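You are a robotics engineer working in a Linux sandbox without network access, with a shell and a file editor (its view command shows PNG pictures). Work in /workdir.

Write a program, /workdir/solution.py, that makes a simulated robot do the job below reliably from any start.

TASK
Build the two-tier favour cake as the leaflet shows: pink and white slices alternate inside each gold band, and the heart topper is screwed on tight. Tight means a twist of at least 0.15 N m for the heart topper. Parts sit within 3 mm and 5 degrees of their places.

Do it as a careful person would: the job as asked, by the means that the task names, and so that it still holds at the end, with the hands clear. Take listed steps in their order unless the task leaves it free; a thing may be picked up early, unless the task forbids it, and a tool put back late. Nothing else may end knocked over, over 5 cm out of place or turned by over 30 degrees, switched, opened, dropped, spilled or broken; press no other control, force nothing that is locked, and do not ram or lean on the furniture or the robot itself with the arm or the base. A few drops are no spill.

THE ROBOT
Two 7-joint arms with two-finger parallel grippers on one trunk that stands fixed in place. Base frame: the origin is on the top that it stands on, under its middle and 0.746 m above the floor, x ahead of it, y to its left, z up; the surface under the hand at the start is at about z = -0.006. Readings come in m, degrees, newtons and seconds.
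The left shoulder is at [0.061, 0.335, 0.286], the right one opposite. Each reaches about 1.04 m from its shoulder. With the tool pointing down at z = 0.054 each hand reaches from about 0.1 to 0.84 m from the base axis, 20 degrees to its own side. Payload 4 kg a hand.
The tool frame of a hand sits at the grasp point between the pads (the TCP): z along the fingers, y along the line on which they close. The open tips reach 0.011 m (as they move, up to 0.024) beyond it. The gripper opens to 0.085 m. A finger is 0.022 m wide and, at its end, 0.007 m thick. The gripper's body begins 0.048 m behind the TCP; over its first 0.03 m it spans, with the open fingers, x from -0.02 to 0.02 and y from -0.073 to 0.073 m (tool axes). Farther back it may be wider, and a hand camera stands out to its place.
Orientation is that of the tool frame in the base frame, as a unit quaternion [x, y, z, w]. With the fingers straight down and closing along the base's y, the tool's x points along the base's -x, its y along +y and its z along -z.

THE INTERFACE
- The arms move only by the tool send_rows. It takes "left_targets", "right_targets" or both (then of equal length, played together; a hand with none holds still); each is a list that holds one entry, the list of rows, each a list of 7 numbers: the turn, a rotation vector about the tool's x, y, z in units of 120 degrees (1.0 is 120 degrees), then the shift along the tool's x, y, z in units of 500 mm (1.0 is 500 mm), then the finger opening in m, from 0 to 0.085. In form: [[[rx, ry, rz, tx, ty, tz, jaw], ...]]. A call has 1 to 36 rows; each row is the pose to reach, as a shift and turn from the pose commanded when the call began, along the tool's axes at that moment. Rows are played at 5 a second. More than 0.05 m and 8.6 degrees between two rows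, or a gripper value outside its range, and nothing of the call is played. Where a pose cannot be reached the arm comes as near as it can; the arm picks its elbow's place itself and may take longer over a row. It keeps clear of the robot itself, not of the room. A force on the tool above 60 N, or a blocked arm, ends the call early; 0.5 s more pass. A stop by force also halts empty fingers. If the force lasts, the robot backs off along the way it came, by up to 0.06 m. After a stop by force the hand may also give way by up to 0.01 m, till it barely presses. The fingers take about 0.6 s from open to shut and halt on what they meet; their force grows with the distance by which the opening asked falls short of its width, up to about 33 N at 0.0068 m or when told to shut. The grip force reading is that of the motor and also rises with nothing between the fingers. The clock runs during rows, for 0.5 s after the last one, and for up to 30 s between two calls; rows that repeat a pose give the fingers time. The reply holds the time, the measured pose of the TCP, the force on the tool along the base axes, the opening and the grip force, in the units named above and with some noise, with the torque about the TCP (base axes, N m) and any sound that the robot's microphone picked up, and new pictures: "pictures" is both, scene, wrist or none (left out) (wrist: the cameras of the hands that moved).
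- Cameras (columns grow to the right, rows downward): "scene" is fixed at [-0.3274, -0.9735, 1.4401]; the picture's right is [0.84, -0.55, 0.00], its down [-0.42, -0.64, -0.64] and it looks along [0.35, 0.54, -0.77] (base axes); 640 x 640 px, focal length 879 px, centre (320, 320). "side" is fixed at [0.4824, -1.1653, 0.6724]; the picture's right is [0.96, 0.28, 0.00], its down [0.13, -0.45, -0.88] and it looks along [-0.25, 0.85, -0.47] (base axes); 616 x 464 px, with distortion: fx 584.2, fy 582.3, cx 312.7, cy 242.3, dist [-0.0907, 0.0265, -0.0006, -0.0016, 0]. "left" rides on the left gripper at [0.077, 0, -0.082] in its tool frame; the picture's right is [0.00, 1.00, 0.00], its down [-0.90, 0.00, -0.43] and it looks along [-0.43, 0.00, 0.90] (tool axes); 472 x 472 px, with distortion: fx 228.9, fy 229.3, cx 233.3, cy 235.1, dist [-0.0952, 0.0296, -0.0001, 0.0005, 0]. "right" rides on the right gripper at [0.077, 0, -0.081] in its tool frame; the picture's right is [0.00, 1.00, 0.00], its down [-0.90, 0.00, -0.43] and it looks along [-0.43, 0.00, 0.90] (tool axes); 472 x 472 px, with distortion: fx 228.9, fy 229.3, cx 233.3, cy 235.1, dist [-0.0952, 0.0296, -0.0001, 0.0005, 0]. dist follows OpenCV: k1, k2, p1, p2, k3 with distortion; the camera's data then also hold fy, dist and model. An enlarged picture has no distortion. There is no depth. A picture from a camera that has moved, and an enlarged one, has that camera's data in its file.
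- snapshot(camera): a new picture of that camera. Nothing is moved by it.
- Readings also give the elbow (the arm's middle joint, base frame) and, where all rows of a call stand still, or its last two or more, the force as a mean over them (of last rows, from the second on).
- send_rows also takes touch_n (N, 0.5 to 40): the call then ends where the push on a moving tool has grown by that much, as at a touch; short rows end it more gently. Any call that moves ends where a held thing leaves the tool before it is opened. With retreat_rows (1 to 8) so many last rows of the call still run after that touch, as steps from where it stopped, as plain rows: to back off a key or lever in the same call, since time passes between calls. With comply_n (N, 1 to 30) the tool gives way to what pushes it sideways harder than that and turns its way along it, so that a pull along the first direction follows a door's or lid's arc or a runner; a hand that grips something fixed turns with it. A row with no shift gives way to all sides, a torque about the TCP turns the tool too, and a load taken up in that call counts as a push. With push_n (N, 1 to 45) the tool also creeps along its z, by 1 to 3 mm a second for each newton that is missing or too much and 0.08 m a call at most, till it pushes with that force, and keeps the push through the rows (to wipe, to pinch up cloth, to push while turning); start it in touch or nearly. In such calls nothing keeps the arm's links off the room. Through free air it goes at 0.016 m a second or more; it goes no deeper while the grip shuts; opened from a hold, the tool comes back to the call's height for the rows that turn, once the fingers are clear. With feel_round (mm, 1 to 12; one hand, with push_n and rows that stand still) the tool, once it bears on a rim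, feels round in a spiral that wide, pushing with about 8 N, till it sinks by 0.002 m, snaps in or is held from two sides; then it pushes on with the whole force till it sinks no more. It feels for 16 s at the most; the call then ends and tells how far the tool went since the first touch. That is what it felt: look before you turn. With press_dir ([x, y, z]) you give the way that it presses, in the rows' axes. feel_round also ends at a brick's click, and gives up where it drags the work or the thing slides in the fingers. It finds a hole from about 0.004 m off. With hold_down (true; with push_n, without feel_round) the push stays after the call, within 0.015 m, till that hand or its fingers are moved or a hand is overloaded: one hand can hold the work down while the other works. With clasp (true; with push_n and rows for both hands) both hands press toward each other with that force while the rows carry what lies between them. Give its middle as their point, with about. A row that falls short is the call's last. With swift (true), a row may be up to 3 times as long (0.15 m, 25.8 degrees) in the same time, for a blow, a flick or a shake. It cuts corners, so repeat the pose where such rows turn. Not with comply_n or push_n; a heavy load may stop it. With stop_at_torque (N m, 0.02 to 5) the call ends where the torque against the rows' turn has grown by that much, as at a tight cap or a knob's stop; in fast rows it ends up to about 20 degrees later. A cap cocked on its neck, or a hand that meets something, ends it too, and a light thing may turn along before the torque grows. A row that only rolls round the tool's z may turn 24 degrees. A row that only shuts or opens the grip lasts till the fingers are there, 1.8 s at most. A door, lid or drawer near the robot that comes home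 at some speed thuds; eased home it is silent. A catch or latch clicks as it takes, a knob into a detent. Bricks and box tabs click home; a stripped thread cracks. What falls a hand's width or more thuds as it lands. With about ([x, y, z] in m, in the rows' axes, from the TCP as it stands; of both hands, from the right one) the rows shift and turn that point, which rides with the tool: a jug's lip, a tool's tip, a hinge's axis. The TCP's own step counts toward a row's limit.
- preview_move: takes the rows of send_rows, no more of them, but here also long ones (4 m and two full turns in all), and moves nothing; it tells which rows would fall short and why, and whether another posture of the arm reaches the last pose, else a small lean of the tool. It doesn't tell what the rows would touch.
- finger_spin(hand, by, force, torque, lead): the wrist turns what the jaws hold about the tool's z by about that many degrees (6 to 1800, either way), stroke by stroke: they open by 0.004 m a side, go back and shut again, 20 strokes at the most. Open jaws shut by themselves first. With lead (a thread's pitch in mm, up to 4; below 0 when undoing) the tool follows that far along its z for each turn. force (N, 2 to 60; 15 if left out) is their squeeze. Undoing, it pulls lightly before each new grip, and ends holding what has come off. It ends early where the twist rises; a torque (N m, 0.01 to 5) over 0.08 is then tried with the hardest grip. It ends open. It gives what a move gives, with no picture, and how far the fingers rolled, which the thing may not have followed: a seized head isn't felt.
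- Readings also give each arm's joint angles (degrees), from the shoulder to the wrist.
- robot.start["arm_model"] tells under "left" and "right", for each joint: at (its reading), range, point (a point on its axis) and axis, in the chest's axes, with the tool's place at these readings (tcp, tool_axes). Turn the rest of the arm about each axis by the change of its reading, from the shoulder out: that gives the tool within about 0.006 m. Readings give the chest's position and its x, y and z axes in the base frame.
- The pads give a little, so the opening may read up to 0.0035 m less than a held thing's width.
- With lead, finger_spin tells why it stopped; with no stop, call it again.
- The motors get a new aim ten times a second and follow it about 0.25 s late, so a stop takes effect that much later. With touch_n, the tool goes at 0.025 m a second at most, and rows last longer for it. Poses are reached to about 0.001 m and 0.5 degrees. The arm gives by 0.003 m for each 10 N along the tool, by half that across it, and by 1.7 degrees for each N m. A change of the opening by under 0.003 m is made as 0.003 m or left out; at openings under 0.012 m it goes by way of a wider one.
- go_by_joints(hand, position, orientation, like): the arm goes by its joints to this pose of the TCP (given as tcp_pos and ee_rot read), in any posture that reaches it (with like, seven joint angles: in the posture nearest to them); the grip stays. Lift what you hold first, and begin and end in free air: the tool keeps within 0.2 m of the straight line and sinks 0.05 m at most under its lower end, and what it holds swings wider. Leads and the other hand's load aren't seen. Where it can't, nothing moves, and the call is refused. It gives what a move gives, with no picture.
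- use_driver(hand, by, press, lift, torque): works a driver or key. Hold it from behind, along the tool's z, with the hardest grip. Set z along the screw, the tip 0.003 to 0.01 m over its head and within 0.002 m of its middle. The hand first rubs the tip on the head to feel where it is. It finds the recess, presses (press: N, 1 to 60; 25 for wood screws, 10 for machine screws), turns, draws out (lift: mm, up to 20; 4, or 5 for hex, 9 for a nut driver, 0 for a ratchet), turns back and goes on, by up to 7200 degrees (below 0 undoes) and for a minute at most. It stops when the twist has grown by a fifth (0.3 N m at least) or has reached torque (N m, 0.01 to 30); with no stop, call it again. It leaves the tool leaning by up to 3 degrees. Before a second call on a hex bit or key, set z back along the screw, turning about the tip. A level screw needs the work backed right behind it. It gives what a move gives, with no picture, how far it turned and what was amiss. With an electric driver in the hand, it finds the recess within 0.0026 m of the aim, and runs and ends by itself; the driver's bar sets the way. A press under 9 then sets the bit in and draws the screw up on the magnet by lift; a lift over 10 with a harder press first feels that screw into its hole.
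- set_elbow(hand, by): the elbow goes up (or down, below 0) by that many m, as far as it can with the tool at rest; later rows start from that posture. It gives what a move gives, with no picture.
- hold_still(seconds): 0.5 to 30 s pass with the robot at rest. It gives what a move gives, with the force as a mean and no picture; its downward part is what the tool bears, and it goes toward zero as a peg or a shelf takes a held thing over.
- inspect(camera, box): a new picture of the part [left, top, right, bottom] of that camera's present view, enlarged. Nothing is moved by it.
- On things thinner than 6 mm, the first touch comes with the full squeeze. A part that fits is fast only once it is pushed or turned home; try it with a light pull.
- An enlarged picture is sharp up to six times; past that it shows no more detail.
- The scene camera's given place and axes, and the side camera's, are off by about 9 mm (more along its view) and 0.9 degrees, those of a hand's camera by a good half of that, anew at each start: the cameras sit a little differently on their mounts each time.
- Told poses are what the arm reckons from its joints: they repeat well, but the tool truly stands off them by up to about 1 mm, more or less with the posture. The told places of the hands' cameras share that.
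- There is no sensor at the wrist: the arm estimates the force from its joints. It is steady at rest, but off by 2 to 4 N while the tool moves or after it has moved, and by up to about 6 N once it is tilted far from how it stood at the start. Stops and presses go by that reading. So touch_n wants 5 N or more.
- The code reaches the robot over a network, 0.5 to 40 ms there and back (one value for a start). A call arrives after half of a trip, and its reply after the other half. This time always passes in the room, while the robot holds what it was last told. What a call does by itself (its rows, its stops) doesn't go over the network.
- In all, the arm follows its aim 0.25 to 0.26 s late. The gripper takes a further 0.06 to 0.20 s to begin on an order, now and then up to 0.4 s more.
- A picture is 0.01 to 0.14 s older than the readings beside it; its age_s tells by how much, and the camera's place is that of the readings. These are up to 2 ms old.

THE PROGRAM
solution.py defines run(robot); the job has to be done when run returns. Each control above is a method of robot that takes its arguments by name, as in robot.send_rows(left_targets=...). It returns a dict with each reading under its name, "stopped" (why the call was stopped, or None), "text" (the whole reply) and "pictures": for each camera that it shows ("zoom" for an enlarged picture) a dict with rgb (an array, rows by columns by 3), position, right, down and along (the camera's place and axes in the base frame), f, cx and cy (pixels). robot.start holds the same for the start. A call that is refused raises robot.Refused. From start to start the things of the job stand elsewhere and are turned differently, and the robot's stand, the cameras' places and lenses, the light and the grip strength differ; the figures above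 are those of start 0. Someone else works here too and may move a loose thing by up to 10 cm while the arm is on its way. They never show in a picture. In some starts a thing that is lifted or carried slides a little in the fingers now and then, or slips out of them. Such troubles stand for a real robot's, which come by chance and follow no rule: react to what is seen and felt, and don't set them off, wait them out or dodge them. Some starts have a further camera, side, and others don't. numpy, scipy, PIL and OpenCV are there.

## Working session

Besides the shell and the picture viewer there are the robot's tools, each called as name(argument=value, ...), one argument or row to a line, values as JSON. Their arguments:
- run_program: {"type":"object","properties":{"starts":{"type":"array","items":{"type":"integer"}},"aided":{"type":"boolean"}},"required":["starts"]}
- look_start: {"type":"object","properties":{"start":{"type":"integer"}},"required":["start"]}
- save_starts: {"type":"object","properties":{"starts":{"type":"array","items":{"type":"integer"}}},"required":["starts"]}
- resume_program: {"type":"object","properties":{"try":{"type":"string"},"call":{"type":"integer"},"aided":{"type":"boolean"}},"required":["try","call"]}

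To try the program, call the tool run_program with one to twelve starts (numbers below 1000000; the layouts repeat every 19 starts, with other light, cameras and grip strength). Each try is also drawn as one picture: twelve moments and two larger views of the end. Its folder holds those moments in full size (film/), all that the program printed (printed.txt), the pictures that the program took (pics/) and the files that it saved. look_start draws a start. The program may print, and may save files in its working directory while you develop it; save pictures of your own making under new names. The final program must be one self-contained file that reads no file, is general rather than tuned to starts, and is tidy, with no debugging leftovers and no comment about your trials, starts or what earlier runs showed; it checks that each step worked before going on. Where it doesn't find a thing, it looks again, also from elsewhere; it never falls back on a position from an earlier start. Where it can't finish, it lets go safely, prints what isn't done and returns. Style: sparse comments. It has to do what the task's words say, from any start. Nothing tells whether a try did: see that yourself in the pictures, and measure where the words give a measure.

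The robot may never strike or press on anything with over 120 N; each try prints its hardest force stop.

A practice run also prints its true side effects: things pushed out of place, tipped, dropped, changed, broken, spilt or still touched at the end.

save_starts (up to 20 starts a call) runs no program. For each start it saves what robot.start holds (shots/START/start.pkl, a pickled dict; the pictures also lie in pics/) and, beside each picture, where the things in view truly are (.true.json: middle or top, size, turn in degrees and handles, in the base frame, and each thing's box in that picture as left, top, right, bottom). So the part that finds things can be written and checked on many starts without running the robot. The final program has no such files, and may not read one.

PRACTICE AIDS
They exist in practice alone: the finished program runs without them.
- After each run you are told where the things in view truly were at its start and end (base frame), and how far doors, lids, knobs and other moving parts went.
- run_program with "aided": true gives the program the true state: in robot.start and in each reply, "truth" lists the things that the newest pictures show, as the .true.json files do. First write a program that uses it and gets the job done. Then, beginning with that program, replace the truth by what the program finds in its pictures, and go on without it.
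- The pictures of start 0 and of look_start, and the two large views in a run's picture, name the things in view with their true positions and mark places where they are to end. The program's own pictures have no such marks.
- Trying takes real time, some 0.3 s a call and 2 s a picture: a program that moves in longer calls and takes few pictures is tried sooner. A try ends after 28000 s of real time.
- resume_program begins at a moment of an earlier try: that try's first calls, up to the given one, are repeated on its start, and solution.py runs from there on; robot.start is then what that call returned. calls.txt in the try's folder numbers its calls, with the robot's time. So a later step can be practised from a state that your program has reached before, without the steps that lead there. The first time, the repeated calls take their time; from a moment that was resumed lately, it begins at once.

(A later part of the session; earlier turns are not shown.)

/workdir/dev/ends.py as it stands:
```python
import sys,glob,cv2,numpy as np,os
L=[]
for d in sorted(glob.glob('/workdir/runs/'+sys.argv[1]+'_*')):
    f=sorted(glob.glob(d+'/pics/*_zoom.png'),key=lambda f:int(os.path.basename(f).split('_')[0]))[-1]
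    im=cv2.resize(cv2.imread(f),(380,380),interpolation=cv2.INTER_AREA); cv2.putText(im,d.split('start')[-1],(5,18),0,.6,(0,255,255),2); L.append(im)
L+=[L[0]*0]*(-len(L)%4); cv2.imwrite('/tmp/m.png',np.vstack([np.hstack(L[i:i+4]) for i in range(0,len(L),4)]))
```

run_program(
  starts=[132,133,134,135,136,137,138,139,140,141,142,143],
)

```text
start 132: the program ran to its end; ended at 1020 s after 563 calls; force stops 0; side effects: none; picture: runs/056_start132/film.png
truly, at the start (base frame, m): cake board middle [0.255, 0.099, 0.067], turned -92.0 degrees; long white pillar middle [0.386, -0.295, 0.023], turned -112.0 degrees; large gold band middle [0.379, -0.121, 0.0], turned -92.0 degrees; silver tier plate middle [0.427, 0.164, 0.002], turned -92.0 degrees; short pink pillar middle [0.28, -0.315, 0.008], turned -92.0 degrees; small gold band middle [0.362, -0.122, -0.001], turned -90.0 degrees; large pink cake slice middle [0.102, 0.133, 0.019], turned -101.0 degrees; large white cake slice middle [0.213, 0.433, 0.019], turned -116.0 degrees; large pink cake slice middle [0.19, 0.284, 0.019], turned -75.0 degrees; large white cake slice middle [0.302, 0.239, 0.019], turned -100.0 degrees; large pink cake slice middle [0.31, 0.464, 0.019], turned -99.0 degrees; large white cake slice middle [0.3, 0.337, 0.019], turned -102.0 degrees; large pink cake slice middle [0.405, 0.304, 0.019], turned -67.0 degrees; large white cake slice middle [0.431, 0.401, 0.019], turned -88.0 degrees; small pink cake slice middle [0.112, -0.105, 0.014], turned -63.0 degrees; small white cake slice middle [0.115, -0.029, 0.014], turned -107.0 degrees
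truly, at the end (base frame, m): cake board middle [0.255, 0.1, 0.067], turned -89.0 degrees; long white pillar middle [0.255, 0.1, 0.04], turned -112.0 degrees; large gold band middle [0.256, 0.1, 0.014], turned 85.0 degrees; silver tier plate middle [0.255, 0.1, 0.085], turned -137.0 degrees; short pink pillar middle [0.255, 0.1, 0.114], turned -150.0 degrees; small gold band middle [0.255, 0.099, 0.086], turned 85.0 degrees; large pink cake slice middle [0.303, 0.1, 0.036], turned -89.0 degrees; large white cake slice middle [0.289, 0.133, 0.036], turned -44.0 degrees; large pink cake slice middle [0.256, 0.052, 0.036], turned -179.0 degrees; large white cake slice middle [0.29, 0.067, 0.036], turned -134.0 degrees; large pink cake slice middle [0.209, 0.099, 0.036], turned 90.0 degrees; large white cake slice middle [0.223, 0.065, 0.036], turned 136.0 degrees; large pink cake slice middle [0.255, 0.145, 0.036], turned 0.0 degrees; large white cake slice middle [0.223, 0.132, 0.036], turned 45.0 degrees; small pink cake slice middle [0.239, 0.071, 0.104], turned 150.0 degrees; small white cake slice middle [0.223, 0.099, 0.104], turned 90.0 degrees

start 133: the program ran to its end; ended at 951 s after 550 calls; force stops 0; side effects: none; picture: runs/056_start133/film.png
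truly, at the start (base frame, m): cake board middle [0.271, -0.012, 0.07], turned -93.0 degrees; long white pillar middle [0.398, -0.397, 0.027], turned -64.0 degrees; large gold band middle [0.394, -0.233, 0.004], turned -93.0 degrees; silver tier plate middle [0.444, 0.09, 0.005], turned -93.0 degrees; short pink pillar middle [0.15, -0.344, 0.012], turned -72.0 degrees; small gold band middle [0.374, -0.227, 0.003], turned -83.0 degrees; large pink cake slice middle [0.229, 0.135, 0.023], turned -99.0 degrees; large white cake slice middle [0.096, 0.223, 0.023], turned -97.0 degrees; large pink cake slice middle [0.213, 0.246, 0.023], turned -58.0 degrees; large white cake slice middle [0.321, 0.133, 0.023], turned -96.0 degrees; large pink cake slice middle [0.245, 0.369, 0.023], turned -114.0 degrees; large white cake slice middle [0.327, 0.267, 0.023], turned -90.0 degrees; large pink cake slice middle [0.446, 0.227, 0.023], turned -95.0 degrees; large white cake slice middle [0.433, 0.345, 0.023], turned -74.0 degrees; small pink cake slice middle [0.078, -0.138, 0.018], turned -102.0 degrees; small white cake slice middle [0.189, -0.156, 0.018], turned -77.0 degrees
truly, at the end (base frame, m): cake board middle [0.271, -0.01, 0.07], turned -92.0 degrees; long white pillar middle [0.271, -0.01, 0.044], turned -70.0 degrees; large gold band middle [0.272, -0.011, 0.017], turned -23.0 degrees; silver tier plate middle [0.272, -0.011, 0.088], turned 54.0 degrees; short pink pillar middle [0.271, -0.01, 0.117], turned -46.0 degrees; small gold band middle [0.272, -0.011, 0.09], turned -34.0 degrees; large pink cake slice middle [0.269, -0.058, 0.04], turned 178.0 degrees; large white cake slice middle [0.306, 0.021, 0.04], turned -48.0 degrees; large pink cake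 slice middle [0.275, 0.036, 0.04], turned -3.0 degrees; large white cake slice middle [0.241, 0.024, 0.04], turned 42.0 degrees; large pink cake slice middle [0.225, -0.008, 0.04], turned 88.0 degrees; large white cake slice middle [0.237, -0.042, 0.04], turned 132.0 degrees; large pink cake slice middle [0.319, -0.013, 0.04], turned -93.0 degrees; large white cake slice middle [0.304, -0.045, 0.04], turned -137.0 degrees; small pink cake slice middle [0.254, -0.039, 0.108], turned 147.0 degrees; small white cake slice middle [0.29, 0.017, 0.108], turned -32.0 degrees

start 134: the program ran to its end; ended at 890 s after 527 calls; force stops 0; side effects: none; picture: runs/056_start134/film.png
truly, at the start (base frame, m): cake board middle [0.291, -0.052, 0.071], turned -80.0 degrees; long white pillar middle [0.528, -0.391, 0.027], turned -106.0 degrees; large gold band middle [0.457, -0.244, 0.004], turned -79.0 degrees; silver tier plate middle [0.436, 0.099, 0.006], turned -79.0 degrees; short pink pillar middle [0.287, -0.434, 0.012], turned -54.0 degrees; small gold band middle [0.472, -0.265, 0.003], turned -78.0 degrees; large pink cake slice middle [0.13, 0.077, 0.023], turned -57.0 degrees; large white cake slice middle [0.166, 0.287, 0.023], turned -76.0 degrees; large pink cake slice middle [0.15, 0.187, 0.023], turned -83.0 degrees; large white cake slice middle [0.308, 0.112, 0.023], turned -84.0 degrees; large pink cake slice middle [0.265, 0.306, 0.023], turned -81.0 degrees; large white cake slice middle [0.285, 0.217, 0.023], turned -89.0 degrees; large pink cake slice middle [0.387, 0.21, 0.023], turned -78.0 degrees; large white cake slice middle [0.366, 0.309, 0.023], turned -67.0 degrees; small pink cake slice middle [0.121,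 -0.18, 0.018], turned -106.0 degrees; small white cake slice middle [0.261, -0.221, 0.018], turned -85.0 degrees
truly, at the end (base frame, m): cake board middle [0.291, -0.052, 0.071], turned -80.0 degrees; long white pillar middle [0.291, -0.053, 0.044], turned 24.0 degrees; large gold band middle [0.291, -0.052, 0.018], turned -83.0 degrees; silver tier plate middle [0.291, -0.052, 0.089], turned 78.0 degrees; short pink pillar middle [0.291, -0.052, 0.118], turned -12.0 degrees; small gold band middle [0.291, -0.052, 0.09], turned -135.0 degrees; large pink cake slice middle [0.283, -0.006, 0.04], turned 10.0 degrees; large white cake slice middle [0.318, -0.013, 0.04], turned -35.0 degrees; large pink cake slice middle [0.337, -0.044, 0.04], turned -80.0 degrees; large white cake slice middle [0.253, -0.026, 0.04], turned 55.0 degrees; large pink cake slice middle [0.245, -0.06, 0.04], turned 100.0 degrees; large white cake slice middle [0.33, -0.079, 0.04], turned -125.0 degrees; large pink cake slice middle [0.3, -0.098, 0.04], turned -170.0 degrees; large white cake slice middle [0.265, -0.09, 0.04], turned 145.0 degrees; small pink cake slice middle [0.281, -0.083, 0.108], turned 160.0 degrees; small white cake slice middle [0.303, -0.021, 0.108], turned -20.0 degrees

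start 135: the program ran to its end; ended at 969 s after 563 calls; force stops 0; side effects: none; picture: runs/056_start135/film.png
truly, at the start (base frame, m): cake board middle [0.255, 0.029, 0.074], turned -84.0 degrees; long white pillar middle [0.464, -0.319, 0.03], turned -108.0 degrees; large gold band middle [0.416, -0.174, 0.007], turned -91.0 degrees; silver tier plate middle [0.451, 0.151, 0.009], turned -83.0 degrees; short pink pillar middle [0.383, -0.296, 0.015], turned -64.0 degrees; small gold band middle [0.402, -0.191, 0.006], turned -87.0 degrees; large pink cake slice middle [0.168, 0.178, 0.026], turned -103.0 degrees; large white cake slice middle [0.195, 0.398, 0.026], turned -78.0 degrees; large pink cake slice middle [0.205, 0.287, 0.026], turned -87.0 degrees; large white cake slice middle [0.304, 0.181, 0.026], turned -93.0 degrees; large pink cake slice middle [0.3, 0.405, 0.026], turned -100.0 degrees; large white cake slice middle [0.293, 0.267, 0.026], turned -83.0 degrees; large pink cake slice middle [0.424, 0.279, 0.026], turned -81.0 degrees; large white cake slice middle [0.407, 0.381, 0.026], turned -64.0 degrees; small pink cake slice middle [0.131, -0.172, 0.021], turned -59.0 degrees; small white cake slice middle [0.102, -0.017, 0.021], turned -81.0 degrees
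truly, at the end (base frame, m): cake board middle [0.254, 0.031, 0.074], turned -83.0 degrees; long white pillar middle [0.254, 0.031, 0.047], turned -59.0 degrees; large gold band middle [0.256, 0.031, 0.021], turned 3.0 degrees; silver tier plate middle [0.255, 0.031, 0.091], turned 71.0 degrees; short pink pillar middle [0.254, 0.031, 0.121], turned -123.0 degrees; small gold band middle [0.255, 0.032, 0.093], turned -2.0 degrees; large pink cake slice middle [0.208, 0.027, 0.043], turned 93.0 degrees; large white cake slice middle [0.29, -0.001, 0.043], turned -132.0 degrees; large pink cake slice middle [0.302, 0.033, 0.043], turned -86.0 degrees; large white cake slice middle [0.22, 0.062, 0.043], turned 49.0 degrees; large pink cake slice middle [0.252, 0.077, 0.043], turned 3.0 degrees; large white cake slice middle [0.286, 0.066, 0.043], turned -42.0 degrees; large pink cake slice middle [0.258, -0.016, 0.043], turned -176.0 degrees; large white cake slice middle [0.224, -0.004, 0.043], turned 139.0 degrees; small pink cake slice middle [0.236, 0.06, 0.111], turned 33.0 degrees; small white cake slice middle [0.269, 0.061, 0.111], turned -26.0 degrees

start 136: the program ran to its end; ended at 1017 s after 564 calls; force stops 0; side effects: none; picture: runs/056_start136/film.png
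truly, at the start (base frame, m): cake board middle [0.279, 0.075, 0.068], turned -100.0 degrees; long white pillar middle [0.335, -0.258, 0.024], turned -107.0 degrees; large gold band middle [0.389, -0.15, 0.001], turned -98.0 degrees; silver tier plate middle [0.468, 0.167, 0.002], turned -98.0 degrees; short pink pillar middle [0.137, -0.254, 0.009], turned -127.0 degrees; small gold band middle [0.382, -0.165, 0.0], turned -106.0 degrees; large pink cake slice middle [0.127, 0.204, 0.02], turned -101.0 degrees; large white cake slice middle [0.269, 0.423, 0.02], turned -68.0 degrees; large pink cake slice middle [0.202, 0.32, 0.02], turned -132.0 degrees; large white cake slice middle [0.319, 0.219, 0.02], turned -86.0 degrees; large pink cake slice middle [0.377, 0.417, 0.02], turned -92.0 degrees; large white cake slice middle [0.335, 0.314, 0.02], turned -74.0 degrees; large pink cake slice middle [0.45, 0.296, 0.02], turned -84.0 degrees; large white cake slice middle [0.495, 0.376, 0.02], turned -94.0 degrees; small pink cake slice middle [0.077, -0.102, 0.015], turned -102.0 degrees; small white cake slice middle [0.092, 0.028, 0.015], turned -104.0 degrees
truly, at the end (base frame, m): cake board middle [0.279, 0.076, 0.068], turned -100.0 degrees; long white pillar middle [0.279, 0.077, 0.041], turned -145.0 degrees; large gold band middle [0.279, 0.076, 0.014], turned 45.0 degrees; silver tier plate middle [0.279, 0.076, 0.085], turned 43.0 degrees; short pink pillar middle [0.279, 0.077, 0.115], turned 164.0 degrees; small gold band middle [0.279, 0.076, 0.087], turned 30.0 degrees; large pink cake slice middle [0.326, 0.07, 0.037], turned -98.0 degrees; large white cake slice middle [0.241, 0.047, 0.037], turned 128.0 degrees; large pink cake slice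 middle [0.273, 0.029, 0.037], turned 173.0 degrees; large white cake slice middle [0.251, 0.114, 0.037], turned 38.0 degrees; large pink cake slice middle [0.286, 0.123, 0.037], turned -7.0 degrees; large white cake slice middle [0.317, 0.105, 0.037], turned -52.0 degrees; large pink cake slice middle [0.232, 0.082, 0.037], turned 83.0 degrees; large white cake slice middle [0.308, 0.039, 0.037], turned -142.0 degrees; small pink cake slice middle [0.259, 0.05, 0.105], turned 143.0 degrees; small white cake slice middle [0.246, 0.08, 0.105], turned 82.0 degrees

start 137: the program ran to its end; ended at 1033 s after 588 calls; force stops 0; side effects: none; picture: runs/056_start137/film.png
truly, at the start (base frame, m): cake board middle [0.229, -0.106, 0.071], turned -79.0 degrees; long white pillar middle [0.436, -0.45, 0.027], turned -79.0 degrees; large gold band middle [0.436, -0.29, 0.004], turned -77.0 degrees; silver tier plate middle [0.4, 0.007, 0.005], turned -86.0 degrees; short pink pillar middle [0.324, -0.497, 0.012], turned -65.0 degrees; small gold band middle [0.421, -0.297, 0.003], turned -63.0 degrees; large pink cake slice middle [0.136, 0.029, 0.023], turned -76.0 degrees; large white cake slice middle [0.085, 0.218, 0.023], turned -68.0 degrees; large pink cake slice middle [0.125, 0.135, 0.023], turned -82.0 degrees; large white cake slice middle [0.239, 0.05, 0.023], turned -74.0 degrees; large pink cake slice middle [0.212, 0.263, 0.023], turned -60.0 degrees; large white cake slice middle [0.227, 0.165, 0.023], turned -80.0 degrees; large pink cake slice middle [0.345, 0.147, 0.023], turned -81.0 degrees; large white cake slice middle [0.306, 0.257, 0.023], turned -77.0 degrees; small pink cake slice middle [0.196, -0.345, 0.018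], turned -77.0 degrees; small white cake slice middle [0.217, -0.251, 0.018], turned -74.0 degrees
truly, at the end (base frame, m): cake board middle [0.229, -0.104, 0.071], turned -78.0 degrees; long white pillar middle [0.229, -0.104, 0.044], turned -66.0 degrees; large gold band middle [0.229, -0.105, 0.017], turned -91.0 degrees; silver tier plate middle [0.228, -0.105, 0.088], turned -148.0 degrees; short pink pillar middle [0.228, -0.105, 0.118], turned -53.0 degrees; small gold band middle [0.228, -0.104, 0.09], turned -106.0 degrees; large pink cake slice middle [0.24, -0.15, 0.04], turned -166.0 degrees; large white cake slice middle [0.253, -0.065, 0.04], turned -31.0 degrees; large pink cake slice middle [0.218, -0.06, 0.04], turned 14.0 degrees; large white cake slice middle [0.268, -0.129, 0.04], turned -121.0 degrees; large pink cake slice middle [0.275, -0.093, 0.04], turned -76.0 degrees; large white cake slice middle [0.204, -0.145, 0.04], turned 149.0 degrees; large pink cake slice middle [0.183, -0.116, 0.04], turned 104.0 degrees; large white cake slice middle [0.188, -0.08, 0.04], turned 59.0 degrees; small pink cake slice middle [0.218, -0.136, 0.108], turned 164.0 degrees; small white cake slice middle [0.251, -0.128, 0.108], turned -137.0 degrees

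start 138: the program ran to its end; ended at 988 s after 553 calls; force stops 0; side effects: none; picture: runs/056_start138/film.png
truly, at the start (base frame, m): cake board middle [0.279, -0.092, 0.069], turned -81.0 degrees; long white pillar middle [0.362, -0.506, 0.026], turned -77.0 degrees; large gold band middle [0.442, -0.294, 0.003], turned -85.0 degrees; silver tier plate middle [0.446, 0.032, 0.004], turned -85.0 degrees; short pink pillar middle [0.238, -0.443, 0.011], turned -69.0 degrees; small gold band middle [0.443, -0.283, 0.002], turned -84.0 degrees; large pink cake slice middle [0.114, -0.033, 0.022], turned -94.0 degrees; large white cake slice middle [0.108, 0.173, 0.022], turned -87.0 degrees; large pink cake slice middle [0.199, 0.135, 0.022], turned -84.0 degrees; large white cake slice middle [0.317, 0.07, 0.022], turned -84.0 degrees; large pink cake slice middle [0.279, 0.271, 0.022], turned -97.0 degrees; large white cake slice middle [0.307, 0.156, 0.022], turned -103.0 degrees; large pink cake slice middle [0.407, 0.143, 0.022], turned -84.0 degrees; large white cake slice middle [0.372, 0.271, 0.022], turned -86.0 degrees; small pink cake slice middle [0.149, -0.267, 0.017], turned -69.0 degrees; small white cake slice middle [0.118, -0.163, 0.017], turned -106.0 degrees
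truly, at the end (base frame, m): cake board middle [0.279, -0.092, 0.069], turned -81.0 degrees; long white pillar middle [0.278, -0.092, 0.043], turned -19.0 degrees; large gold band middle [0.279, -0.092, 0.016], turned 10.0 degrees; silver tier plate middle [0.28, -0.091, 0.087], turned -134.0 degrees; short pink pillar middle [0.279, -0.092, 0.117], turned 45.0 degrees; small gold band middle [0.28, -0.091, 0.089], turned -135.0 degrees; large pink cake slice middle [0.283, -0.138, 0.039], turned -175.0 degrees; large white cake slice middle [0.309, -0.056, 0.039], turned -40.0 degrees; large pink cake slice middle [0.276, -0.046, 0.039], turned 5.0 degrees; large white cake slice middle [0.243, -0.062, 0.039], turned 50.0 degrees; large pink cake slice middle [0.326, -0.088, 0.039], turned -85.0 degrees; large white cake slice middle [0.249, -0.127, 0.039], turned 140.0 degrees; large pink cake slice middle [0.232, -0.097, 0.039], turned 95.0 degrees; large white cake slice middle [0.315, -0.122, 0.039], turned -130.0 degrees; small pink cake slice middle [0.266, -0.121, 0.107], turned 154.0 degrees; small white cake slice middle [0.248, -0.094, 0.107], turned 95.0 degrees

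start 139: the program ran to its end; ended at 1032 s after 586 calls; force stops 0; side effects: none; picture: runs/056_start139/film.png
truly, at the start (base frame, m): cake board middle [0.286, 0.047, 0.073], turned -100.0 degrees; long white pillar middle [0.287, -0.355, 0.03], turned -65.0 degrees; large gold band middle [0.379, -0.188, 0.007], turned -100.0 degrees; silver tier plate middle [0.472, 0.103, 0.008], turned -102.0 degrees; short pink pillar middle [0.154, -0.339, 0.015], turned -76.0 degrees; small gold band middle [0.363, -0.204, 0.006], turned -92.0 degrees; large pink cake slice middle [0.22, 0.202, 0.026], turned -102.0 degrees; large white cake slice middle [0.188, 0.419, 0.026], turned -77.0 degrees; large pink cake slice middle [0.263, 0.314, 0.026], turned -100.0 degrees; large white cake slice middle [0.36, 0.186, 0.026], turned -105.0 degrees; large pink cake slice middle [0.385, 0.395, 0.026], turned -67.0 degrees; large white cake slice middle [0.348, 0.274, 0.026], turned -102.0 degrees; large pink cake slice middle [0.448, 0.259, 0.026], turned -109.0 degrees; large white cake slice middle [0.496, 0.348, 0.026], turned -126.0 degrees; small pink cake slice middle [0.185, -0.154, 0.021], turned -101.0 degrees; small white cake slice middle [0.098, 0.037, 0.021], turned -64.0 degrees
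truly, at the end (base frame, m): cake board middle [0.288, 0.05, 0.073], turned -99.0 degrees; long white pillar middle [0.288, 0.049, 0.046], turned -121.0 degrees; large gold band middle [0.288, 0.05, 0.02], turned 71.0 degrees; silver tier plate middle [0.288, 0.049, 0.091], turned 37.0 degrees; short pink pillar middle [0.288, 0.05, 0.12], turned -132.0 degrees; small gold band middle [0.287, 0.05, 0.092], turned 39.0 degrees; large pink cake slice middle [0.333, 0.043, 0.043], turned -100.0 degrees; large white cake slice middle [0.315, 0.011, 0.043], turned -145.0 degrees; large pink cake slice middle [0.295, 0.096, 0.043], turned -10.0 degrees; large white cake slice middle [0.326, 0.078, 0.043], turned -55.0 degrees; large pink cake slice middle [0.242, 0.057, 0.043], turned 80.0 degrees; large white cake slice middle [0.25, 0.023, 0.043], turned 125.0 degrees; large pink cake slice middle [0.281, 0.004, 0.043], turned 171.0 degrees; large white cake slice middle [0.261, 0.088, 0.043], turned 35.0 degrees; small pink cake slice middle [0.32, 0.045, 0.111], turned -100.0 degrees; small white cake slice middle [0.308, 0.075, 0.111], turned -40.0 degrees

start 140: the program ran to its end; ended at 982 s after 561 calls; force stops 0; side effects: none; picture: runs/056_start140/film.png
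truly, at the start (base frame, m): cake board middle [0.258, 0.055, 0.07], turned -100.0 degrees; long white pillar middle [0.334, -0.321, 0.026], turned -60.0 degrees; large gold band middle [0.385, -0.165, 0.003], turned -100.0 degrees; silver tier plate middle [0.453, 0.085, 0.005], turned -102.0 degrees; short pink pillar middle [0.186, -0.347, 0.011], turned -64.0 degrees; small gold band middle [0.392, -0.158, 0.002], turned -106.0 degrees; large pink cake slice middle [0.257, 0.21, 0.022], turned -97.0 degrees; large white cake slice middle [0.166, 0.359, 0.022], turned -79.0 degrees; large pink cake slice middle [0.272, 0.312, 0.022], turned -117.0 degrees; large white cake slice middle [0.342, 0.184, 0.022], turned -100.0 degrees; large pink cake slice middle [0.36, 0.408, 0.022], turned -94.0 degrees; large white cake slice middle [0.362, 0.277, 0.022], turned -99.0 degrees; large pink cake slice middle [0.459, 0.211, 0.022], turned -104.0 degrees; large white cake slice middle [0.459, 0.373, 0.022], turned -69.0 degrees; small pink cake slice middle [0.08, -0.093, 0.017], turned -129.0 degrees; small white cake slice middle [0.119, 0.024, 0.017], turned -107.0 degrees
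truly, at the end (base frame, m): cake board middle [0.261, 0.054, 0.07], turned -97.0 degrees; long white pillar middle [0.261, 0.054, 0.043], turned -62.0 degrees; large gold band middle [0.261, 0.054, 0.017], turned 15.0 degrees; silver tier plate middle [0.261, 0.054, 0.088], turned 41.0 degrees; short pink pillar middle [0.262, 0.054, 0.117], turned -120.0 degrees; small gold band middle [0.26, 0.054, 0.089], turned 15.0 degrees; large pink cake slice middle [0.214, 0.058, 0.039], turned 84.0 degrees; large white cake slice middle [0.297, 0.084, 0.039], turned -51.0 degrees; large pink cake slice middle [0.307, 0.05, 0.039], turned -96.0 degrees; large white cake slice middle [0.232, 0.09, 0.039], turned 39.0 degrees; large pink cake slice middle [0.265, 0.1, 0.039], turned -6.0 degrees; large white cake slice middle [0.225, 0.024, 0.039], turned 129.0 degrees; large pink cake slice middle [0.257, 0.007, 0.039], turned 174.0 degrees; large white cake slice middle [0.291, 0.018, 0.039], turned -141.0 degrees; small pink cake slice middle [0.241, 0.028, 0.107], turned 144.0 degrees; small white cake slice middle [0.274, 0.025, 0.107], turned -156.0 degrees

start 141: the program ran to its end; ended at 963 s after 550 calls; force stops 0; side effects: none; picture: runs/056_start141/film.png
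truly, at the start (base frame, m): cake board middle [0.273, -0.072, 0.075], turned -83.0 degrees; long white pillar middle [0.396, -0.39, 0.031], turned -94.0 degrees; large gold band middle [0.446, -0.266, 0.008], turned -82.0 degrees; silver tier plate middle [0.437, 0.061, 0.01], turned -82.0 degrees; short pink pillar middle [0.324, -0.422, 0.016], turned -95.0 degrees; small gold band middle [0.449, -0.273, 0.007], turned -74.0 degrees; large pink cake slice middle [0.111, -0.05, 0.027], turned -115.0 degrees; large white cake slice middle [0.134, 0.236, 0.027], turned -68.0 degrees; large pink cake slice middle [0.118, 0.06, 0.027], turned -52.0 degrees; large white cake slice middle [0.253, 0.071, 0.027], turned -78.0 degrees; large pink cake slice middle [0.259, 0.306, 0.027], turned -93.0 degrees; large white cake slice middle [0.266, 0.201, 0.027], turned -78.0 degrees; large pink cake slice middle [0.384, 0.189, 0.027], turned -82.0 degrees; large white cake slice middle [0.371, 0.292, 0.027], turned -95.0 degrees; small pink cake slice middle [0.173, -0.235, 0.022], turned -63.0 degrees; small white cake slice middle [0.12, -0.144, 0.022], turned -81.0 degrees
truly, at the end (base frame, m): cake board middle [0.272, -0.072, 0.075], turned -79.0 degrees; long white pillar middle [0.272, -0.072, 0.048], turned -84.0 degrees; large gold band middle [0.271, -0.073, 0.022], turned -101.0 degrees; silver tier plate middle [0.273, -0.072, 0.092], turned 138.0 degrees; short pink pillar middle [0.272, -0.073, 0.122], turned -86.0 degrees; small gold band middle [0.273, -0.072, 0.094], turned -131.0 degrees; large pink cake slice middle [0.281, -0.118, 0.044], turned -169.0 degrees; large white cake slice middle [0.299, -0.035, 0.044], turned -34.0 degrees; large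 pink cake slice middle [0.263, -0.027, 0.044], turned 11.0 degrees; large white cake slice middle [0.233, -0.047, 0.044], turned 56.0 degrees; large pink cake slice middle [0.318, -0.064, 0.044], turned -78.0 degrees; large white cake slice middle [0.312, -0.099, 0.044], turned -124.0 degrees; large pink cake slice middle [0.226, -0.082, 0.044], turned 101.0 degrees; large white cake slice middle [0.245, -0.111, 0.044], turned 146.0 degrees; small pink cake slice middle [0.251, -0.046, 0.112], turned 40.0 degrees; small white cake slice middle [0.241, -0.078, 0.112], turned 101.0 degrees

start 142: the program ran to its end; ended at 981 s after 545 calls; force stops 0; side effects: none; picture: runs/056_start142/film.png
truly, at the start (base frame, m): cake board middle [0.26, 0.06, 0.073], turned -95.0 degrees; long white pillar middle [0.357, -0.286, 0.03], turned -109.0 degrees; large gold band middle [0.396, -0.157, 0.007], turned -94.0 degrees; silver tier plate middle [0.439, 0.062, 0.008], turned -94.0 degrees; short pink pillar middle [0.298, -0.341, 0.015], turned -98.0 degrees; small gold band middle [0.383, -0.173, 0.006], turned -101.0 degrees; large pink cake slice middle [0.112, 0.168, 0.026], turned -76.0 degrees; large white cake slice middle [0.177, 0.436, 0.026], turned -69.0 degrees; large pink cake slice middle [0.221, 0.244, 0.026], turned -72.0 degrees; large white cake slice middle [0.426, 0.199, 0.026], turned -106.0 degrees; large pink cake slice middle [0.306, 0.426, 0.026], turned -86.0 degrees; large white cake slice middle [0.291, 0.338, 0.026], turned -88.0 degrees; large pink cake slice middle [0.426, 0.283, 0.026], turned -96.0 degrees; large white cake slice middle [0.395, 0.401, 0.026], turned -101.0 degrees; small pink cake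 slice middle [0.134, -0.126, 0.021], turned -99.0 degrees; small white cake slice middle [0.106, 0.025, 0.021], turned -67.0 degrees
truly, at the end (base frame, m): cake board middle [0.261, 0.059, 0.073], turned -91.0 degrees; long white pillar middle [0.261, 0.06, 0.047], turned -108.0 degrees; large gold band middle [0.262, 0.059, 0.02], turned 42.0 degrees; silver tier plate middle [0.26, 0.059, 0.091], turned 56.0 degrees; short pink pillar middle [0.26, 0.06, 0.12], turned -144.0 degrees; small gold band middle [0.259, 0.059, 0.093], turned 42.0 degrees; large pink cake slice middle [0.26, 0.106, 0.043], turned 1.0 degrees; large white cake slice middle [0.295, 0.027, 0.043], turned -134.0 degrees; large pink cake slice middle [0.262, 0.013, 0.043], turned -179.0 degrees; large white cake slice middle [0.292, 0.093, 0.043], turned -43.0 degrees; large pink cake slice middle [0.307, 0.06, 0.043], turned -89.0 degrees; large white cake slice middle [0.229, 0.026, 0.043], turned 136.0 degrees; large pink cake slice middle [0.215, 0.058, 0.043], turned 91.0 degrees; large white cake slice middle [0.229, 0.091, 0.043], turned 46.0 degrees; small pink cake slice middle [0.243, 0.031, 0.111], turned 151.0 degrees; small white cake slice middle [0.275, 0.087, 0.111], turned -30.0 degrees

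start 143: the program ran to its end; ended at 958 s after 555 calls; force stops 0; side effects: none; picture: runs/056_start143/film.png
truly, at the start (base frame, m): cake board middle [0.268, -0.093, 0.073], turned -84.0 degrees; long white pillar middle [0.356, -0.494, 0.03], turned -72.0 degrees; large gold band middle [0.445, -0.276, 0.007], turned -82.0 degrees; silver tier plate middle [0.431, 0.043, 0.008], turned -80.0 degrees; short pink pillar middle [0.294, -0.492, 0.015], turned -92.0 degrees; small gold band middle [0.426, -0.292, 0.006], turned -74.0 degrees; large pink cake slice middle [0.209, 0.054, 0.026], turned -79.0 degrees; large white cake slice middle [0.063, 0.176, 0.026], turned -64.0 degrees; large pink cake slice middle [0.181, 0.16, 0.026], turned -76.0 degrees; large white cake slice middle [0.306, 0.07, 0.026], turned -68.0 degrees; large pink cake slice middle [0.195, 0.271, 0.026], turned -84.0 degrees; large white cake slice middle [0.277, 0.169, 0.026], turned -69.0 degrees; large pink cake slice middle [0.399, 0.164, 0.026], turned -101.0 degrees; large white cake slice middle [0.295, 0.285, 0.026], turned -64.0 degrees; small pink cake slice middle [0.185, -0.31, 0.021], turned -88.0 degrees; small white cake slice middle [0.244, -0.257, 0.021], turned -101.0 degrees
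truly, at the end (base frame, m): cake board middle [0.267, -0.092, 0.073], turned -80.0 degrees; long white pillar middle [0.267, -0.092, 0.047], turned -59.0 degrees; large gold band middle [0.266, -0.093, 0.02], turned -101.0 degrees; silver tier plate middle [0.267, -0.093, 0.091], turned 157.0 degrees; short pink pillar middle [0.268, -0.093, 0.121], turned -81.0 degrees; small gold band middle [0.268, -0.093, 0.093], turned -116.0 degrees; large pink cake slice middle [0.276, -0.138, 0.043], turned -168.0 degrees; large pink cake slice middle [0.257, -0.046, 0.043], turned 12.0 degrees; large white cake slice middle [0.228, -0.066, 0.043], turned 57.0 degrees; large pink cake slice middle [0.313, -0.082, 0.043], turned -78.0 degrees; large white cake slice middle [0.242, -0.132, 0.043], turned 147.0 degrees; large pink cake slice middle [0.221, -0.102, 0.043], turned 102.0 degrees; large white cake slice middle [0.292, -0.054, 0.043], turned -34.0 degrees; small pink cake slice middle [0.257, -0.125, 0.111], turned 161.0 degrees; small white cake slice middle [0.29, -0.118, 0.111], turned -138.0 degrees; small pink cake slice middle [0.3, -0.086, 0.111], turned -78.0 degrees
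```

```bash
cd /workdir/dev; python ends.py 056; for d in ../runs/056_*; do echo "$(basename $d) snaps $(grep -c snapshot $d/calls.txt) insp $(grep -c inspect $d/calls.txt) printed: $(cat $d/printed.txt | head -c 100)"; done; ls ../runs/056_start143 ../runs/056_start143/film; tail -30 ../runs/056_start143/calls.txt | cut -c1-200
```

```text
056_start132 snaps 32 insp 143 printed: 
056_start133 snaps 34 insp 146 printed: 
056_start134 snaps 34 insp 138 printed: 
056_start135 snaps 33 insp 142 printed: 
056_start136 snaps 33 insp 142 printed: 
056_start137 snaps 36 insp 147 printed: 
056_start138 snaps 38 insp 141 printed: 
056_start139 snaps 35 insp 149 printed: 
056_start140 snaps 33 insp 142 printed: 
056_start141 snaps 33 insp 142 printed: 
056_start142 snaps 32 insp 138 printed: 
056_start143 snaps 33 insp 143 printed: 
../runs/056_start143:
calls.txt
film
film.png
pics
printed.txt
solution.py

../runs/056_start143/film:
00_0s.png
01_27s.png
02_74s.png
03_142s.png
04_178s.png
05_221s.png
06_286s.png
07_355s.png
08_453s.png
09_627s.png
10_778s.png
11_958s.png
526 890.9 s send_rows
527 892.4 s send_rows
528 899.1 s send_rows
529 900.9 s send_rows
530 903.5 s send_rows
531 904.8 s send_rows
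532 904.8 s inspect
533 906.0 s send_rows
534 907.3 s send_rows
535 913.6 s send_rows
536 915.3 s send_rows
537 917.9 s send_rows
538 919.2 s send_rows
539 919.2 s inspect
540 920.4 s send_rows
541 921.9 s send_rows
542 930.5 s send_rows
543 932.0 s send_rows
544 933.5 s send_rows
545 935.0 s send_rows
546 936.5 s send_rows
547 938.7 s send_rows
548 939.8 s send_rows
549 941.3 s send_rows
550 943.4 s send_rows
551 943.4 s inspect
552 948.8 s send_rows
553 948.8 s inspect
554 948.8 s inspect
555 957.8 s send_rows
```

View /tmp/m.png

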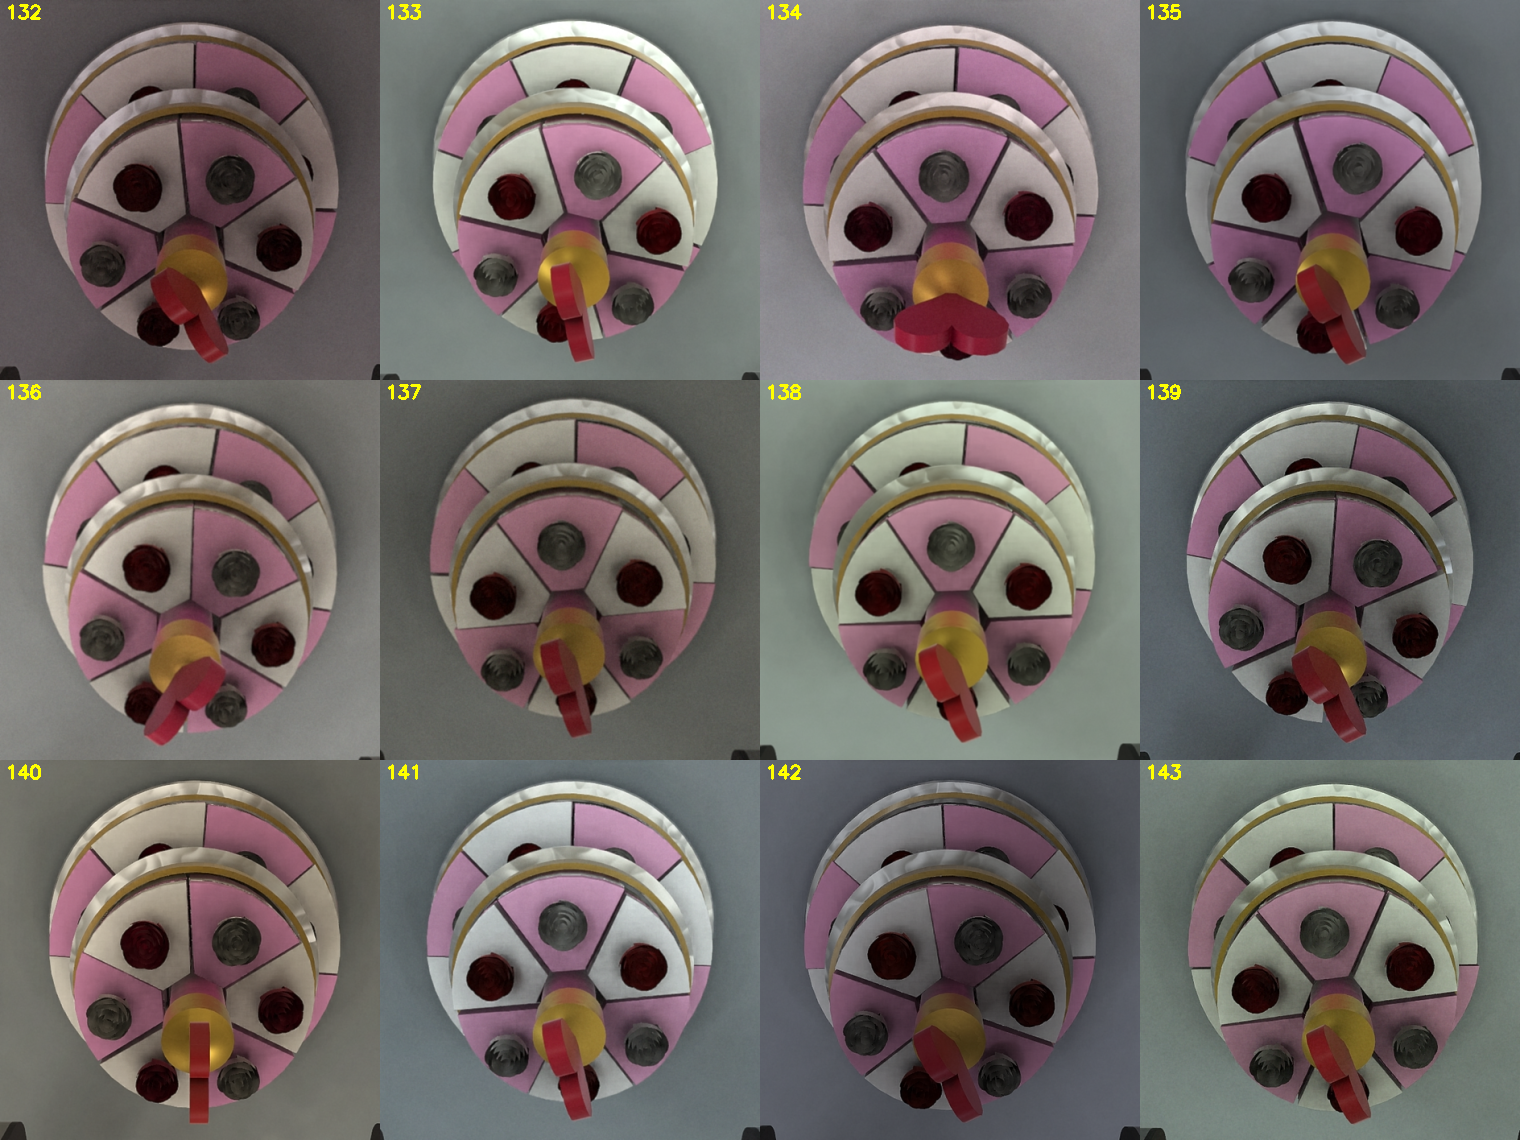

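View /workdir/runs/056_start143/film.png

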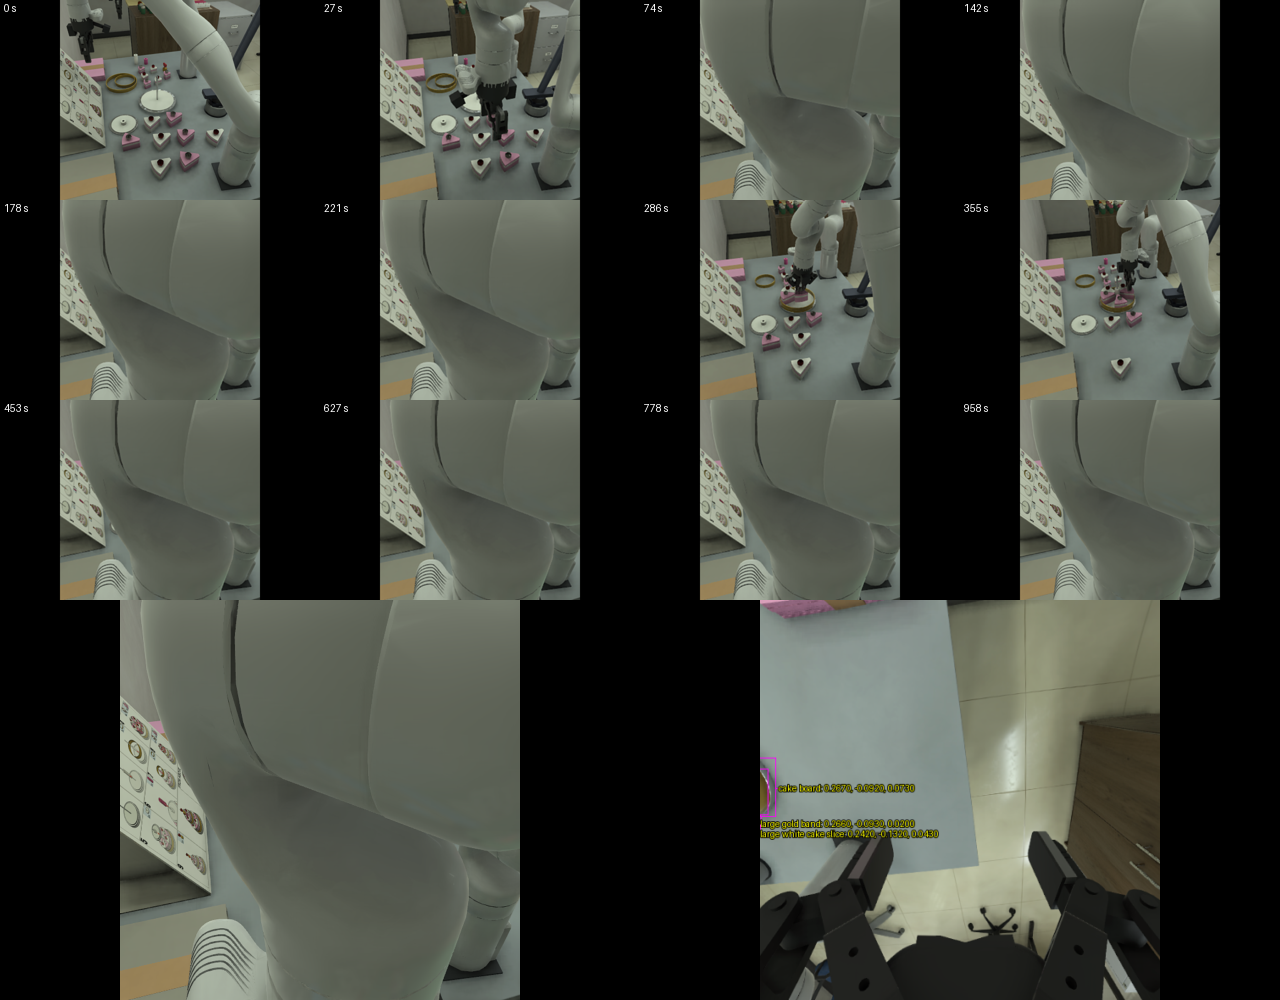

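```bash
cd /workdir/dev; cat > sheet.py <<'E'
import sys,glob,cv2,numpy as np,os
d='/workdir/runs/'+sys.argv[1]; n=lambda f:int(os.path.basename(f).split('_')[0])
F=sorted(glob.glob(d+'/pics/*.png'),key=n); F=[f for f in F if int(sys.argv[3])<=n(f)<=int(sys.argv[4])]; S=int(sys.argv[5]); C=1560//S; L=[]
for f in F:
    im=cv2.resize(cv2.imread(f),(S,S),interpolation=cv2.INTER_AREA); cv2.putText(im,str(n(f)),(2,11),0,.38,(0,255,255),1); L.append(im)
L+=[L[0]*0]*(-len(L)%C); cv2.imwrite(sys.argv[2],np.vstack([np.hstack(L[i:i+C]) for i in range(0,len(L),C)]))
E
for d in ../runs/056_*; do echo -n "$(basename $d): "; awk '$4=="snapshot"{printf "%s|", (c?c:""); c=0} $4=="inspect"{c++} END{print c}' $d/calls.txt; done; python sheet.py 056_start143 /tmp/s1.png 250 700 120
```

```text
056_start132: |||||||||||||7|8|6|6|7|7|6|6|7|9|7|7|7|6|7|6|6|6|6|16
056_start133: |||||||||||||7|7|6|7|7|6|6|6|7|10|7|2||7|7|6|7|6|6|7|6|16
056_start134: |||||||||||||7|7|6|6|6|6|6|6|6|9|7|7||7|6|6|6|6|6|6|4|12
056_start135: |||||||||||||7|7|6|6|6|6|6|6|6|9|7|7|7|6|6|6|6|6|6|4|16
056_start136: |||||||||||||7|7|6|6|6|6|6|6|6|9|7|7|7|6|6|6|6|6|6|4|16
056_start137: |||||||||||||7|7|6|6|6|6|6|7|6|10|2|||7|7|7|6|6|6|6|7|6|4|16
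056_start138: |||||||||||||7|7|2|1||||6|6|6|6|6|6|6|9|7|7|7|6|6|6|6|6|6|4|12
056_start139: |||||||||||||7|2||7|6|6|6|6|6|6|6|6|10|7|7|8|7|6|6|6|6|6|16
056_start140: |||||||||||||7|7|6|6|6|6|6|6|6|9|7|7|7|6|6|6|6|6|6|4|16
056_start141: |||||||||||||7|7|6|6|6|6|6|6|6|9|7|7|7|6|6|6|6|6|6|4|16
056_start142: |||||||||||||7|7|6|6|6|6|6|6|6|9|7|7|7|6|6|6|6|6|6|16
056_start143: |||||||||||||7|7|6|6|7|6|6|6|6|9|7|7|7|6|6|6|6|6|6|4|16
```

View /tmp/s1.png

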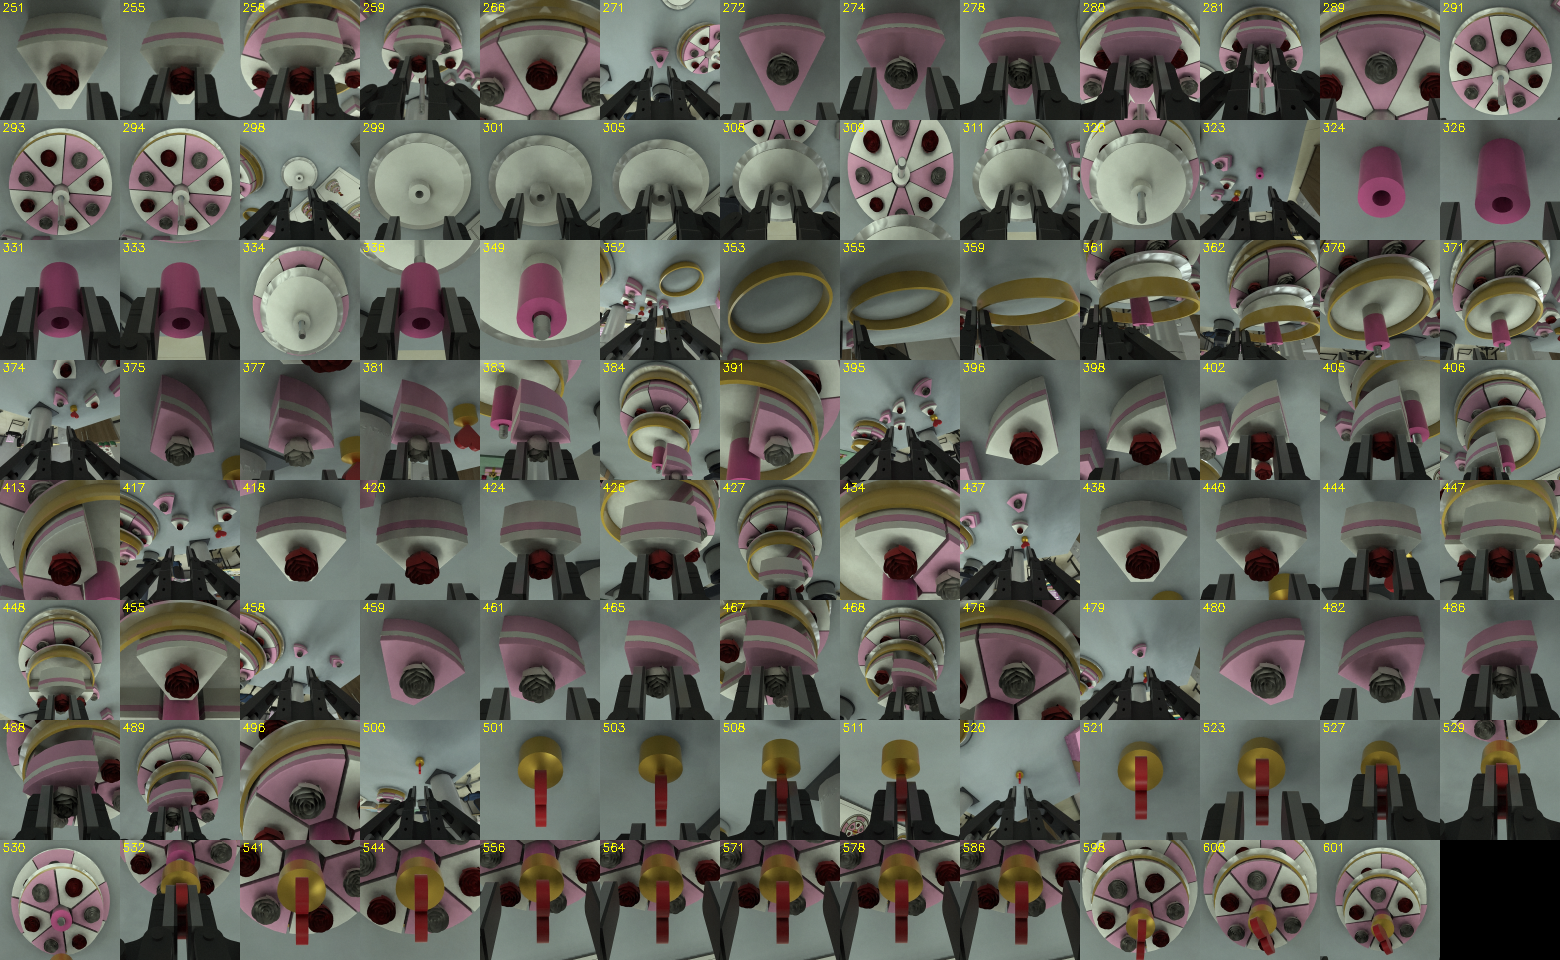

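```bash
cd /workdir/dev; cat > ev.py <<'E'
import glob,cv2,numpy as np,os
n=lambda f:int(os.path.basename(f).split('_')[0]); R=[]
for s,k in ((133,24),(134,25),(137,23),(138,15),(139,14)):
    F=[f for f in sorted(glob.glob(f'/workdir/runs/056_start{s}/pics/*.png'),key=n) if n(f)>0]
    I=[i for i,f in enumerate(F) if 'zoom' not in f]; L=[]
    for f in F[I[k-1]:I[k-1]+8]:
        im=cv2.resize(cv2.imread(f),(195,195),interpolation=cv2.INTER_AREA); cv2.putText(im,f'{s}:{n(f)}',(2,12),0,.42,(0,255,255),1); L.append(im)
    R.append(np.hstack(L))
cv2.imwrite('/tmp/s2.png',np.vstack(R))
E
python ev.py; for sk in 133:24 137:23 138:15 139:14; do s=${sk%:*}; k=${sk#*:}; echo -n "$s: "; awk -v k=$k '$4=="snapshot"{c++} c==k{printf "%s(%s) ", substr($4,1,4),$2}' ../runs/056_start$s/calls.txt; echo; done
```

```text
133: snap(520.9) insp(521.0) send(522.6) insp(522.6) send(524.1) send(526.2) send(531.1) 
137: snap(508.0) insp(508.1) send(509.7) insp(509.7) send(511.5) send(512.6) send(514.0) send(515.1) send(517.2) send(521.9) 
138: snap(211.6) insp(212.0) send(213.6) insp(213.6) send(215.6) send(217.8) send(223.9) 
139: snap(177.3) insp(177.5) send(179.2) insp(179.2) send(181.0) send(182.3) send(183.8) send(185.4) send(187.5) send(193.3) 
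```

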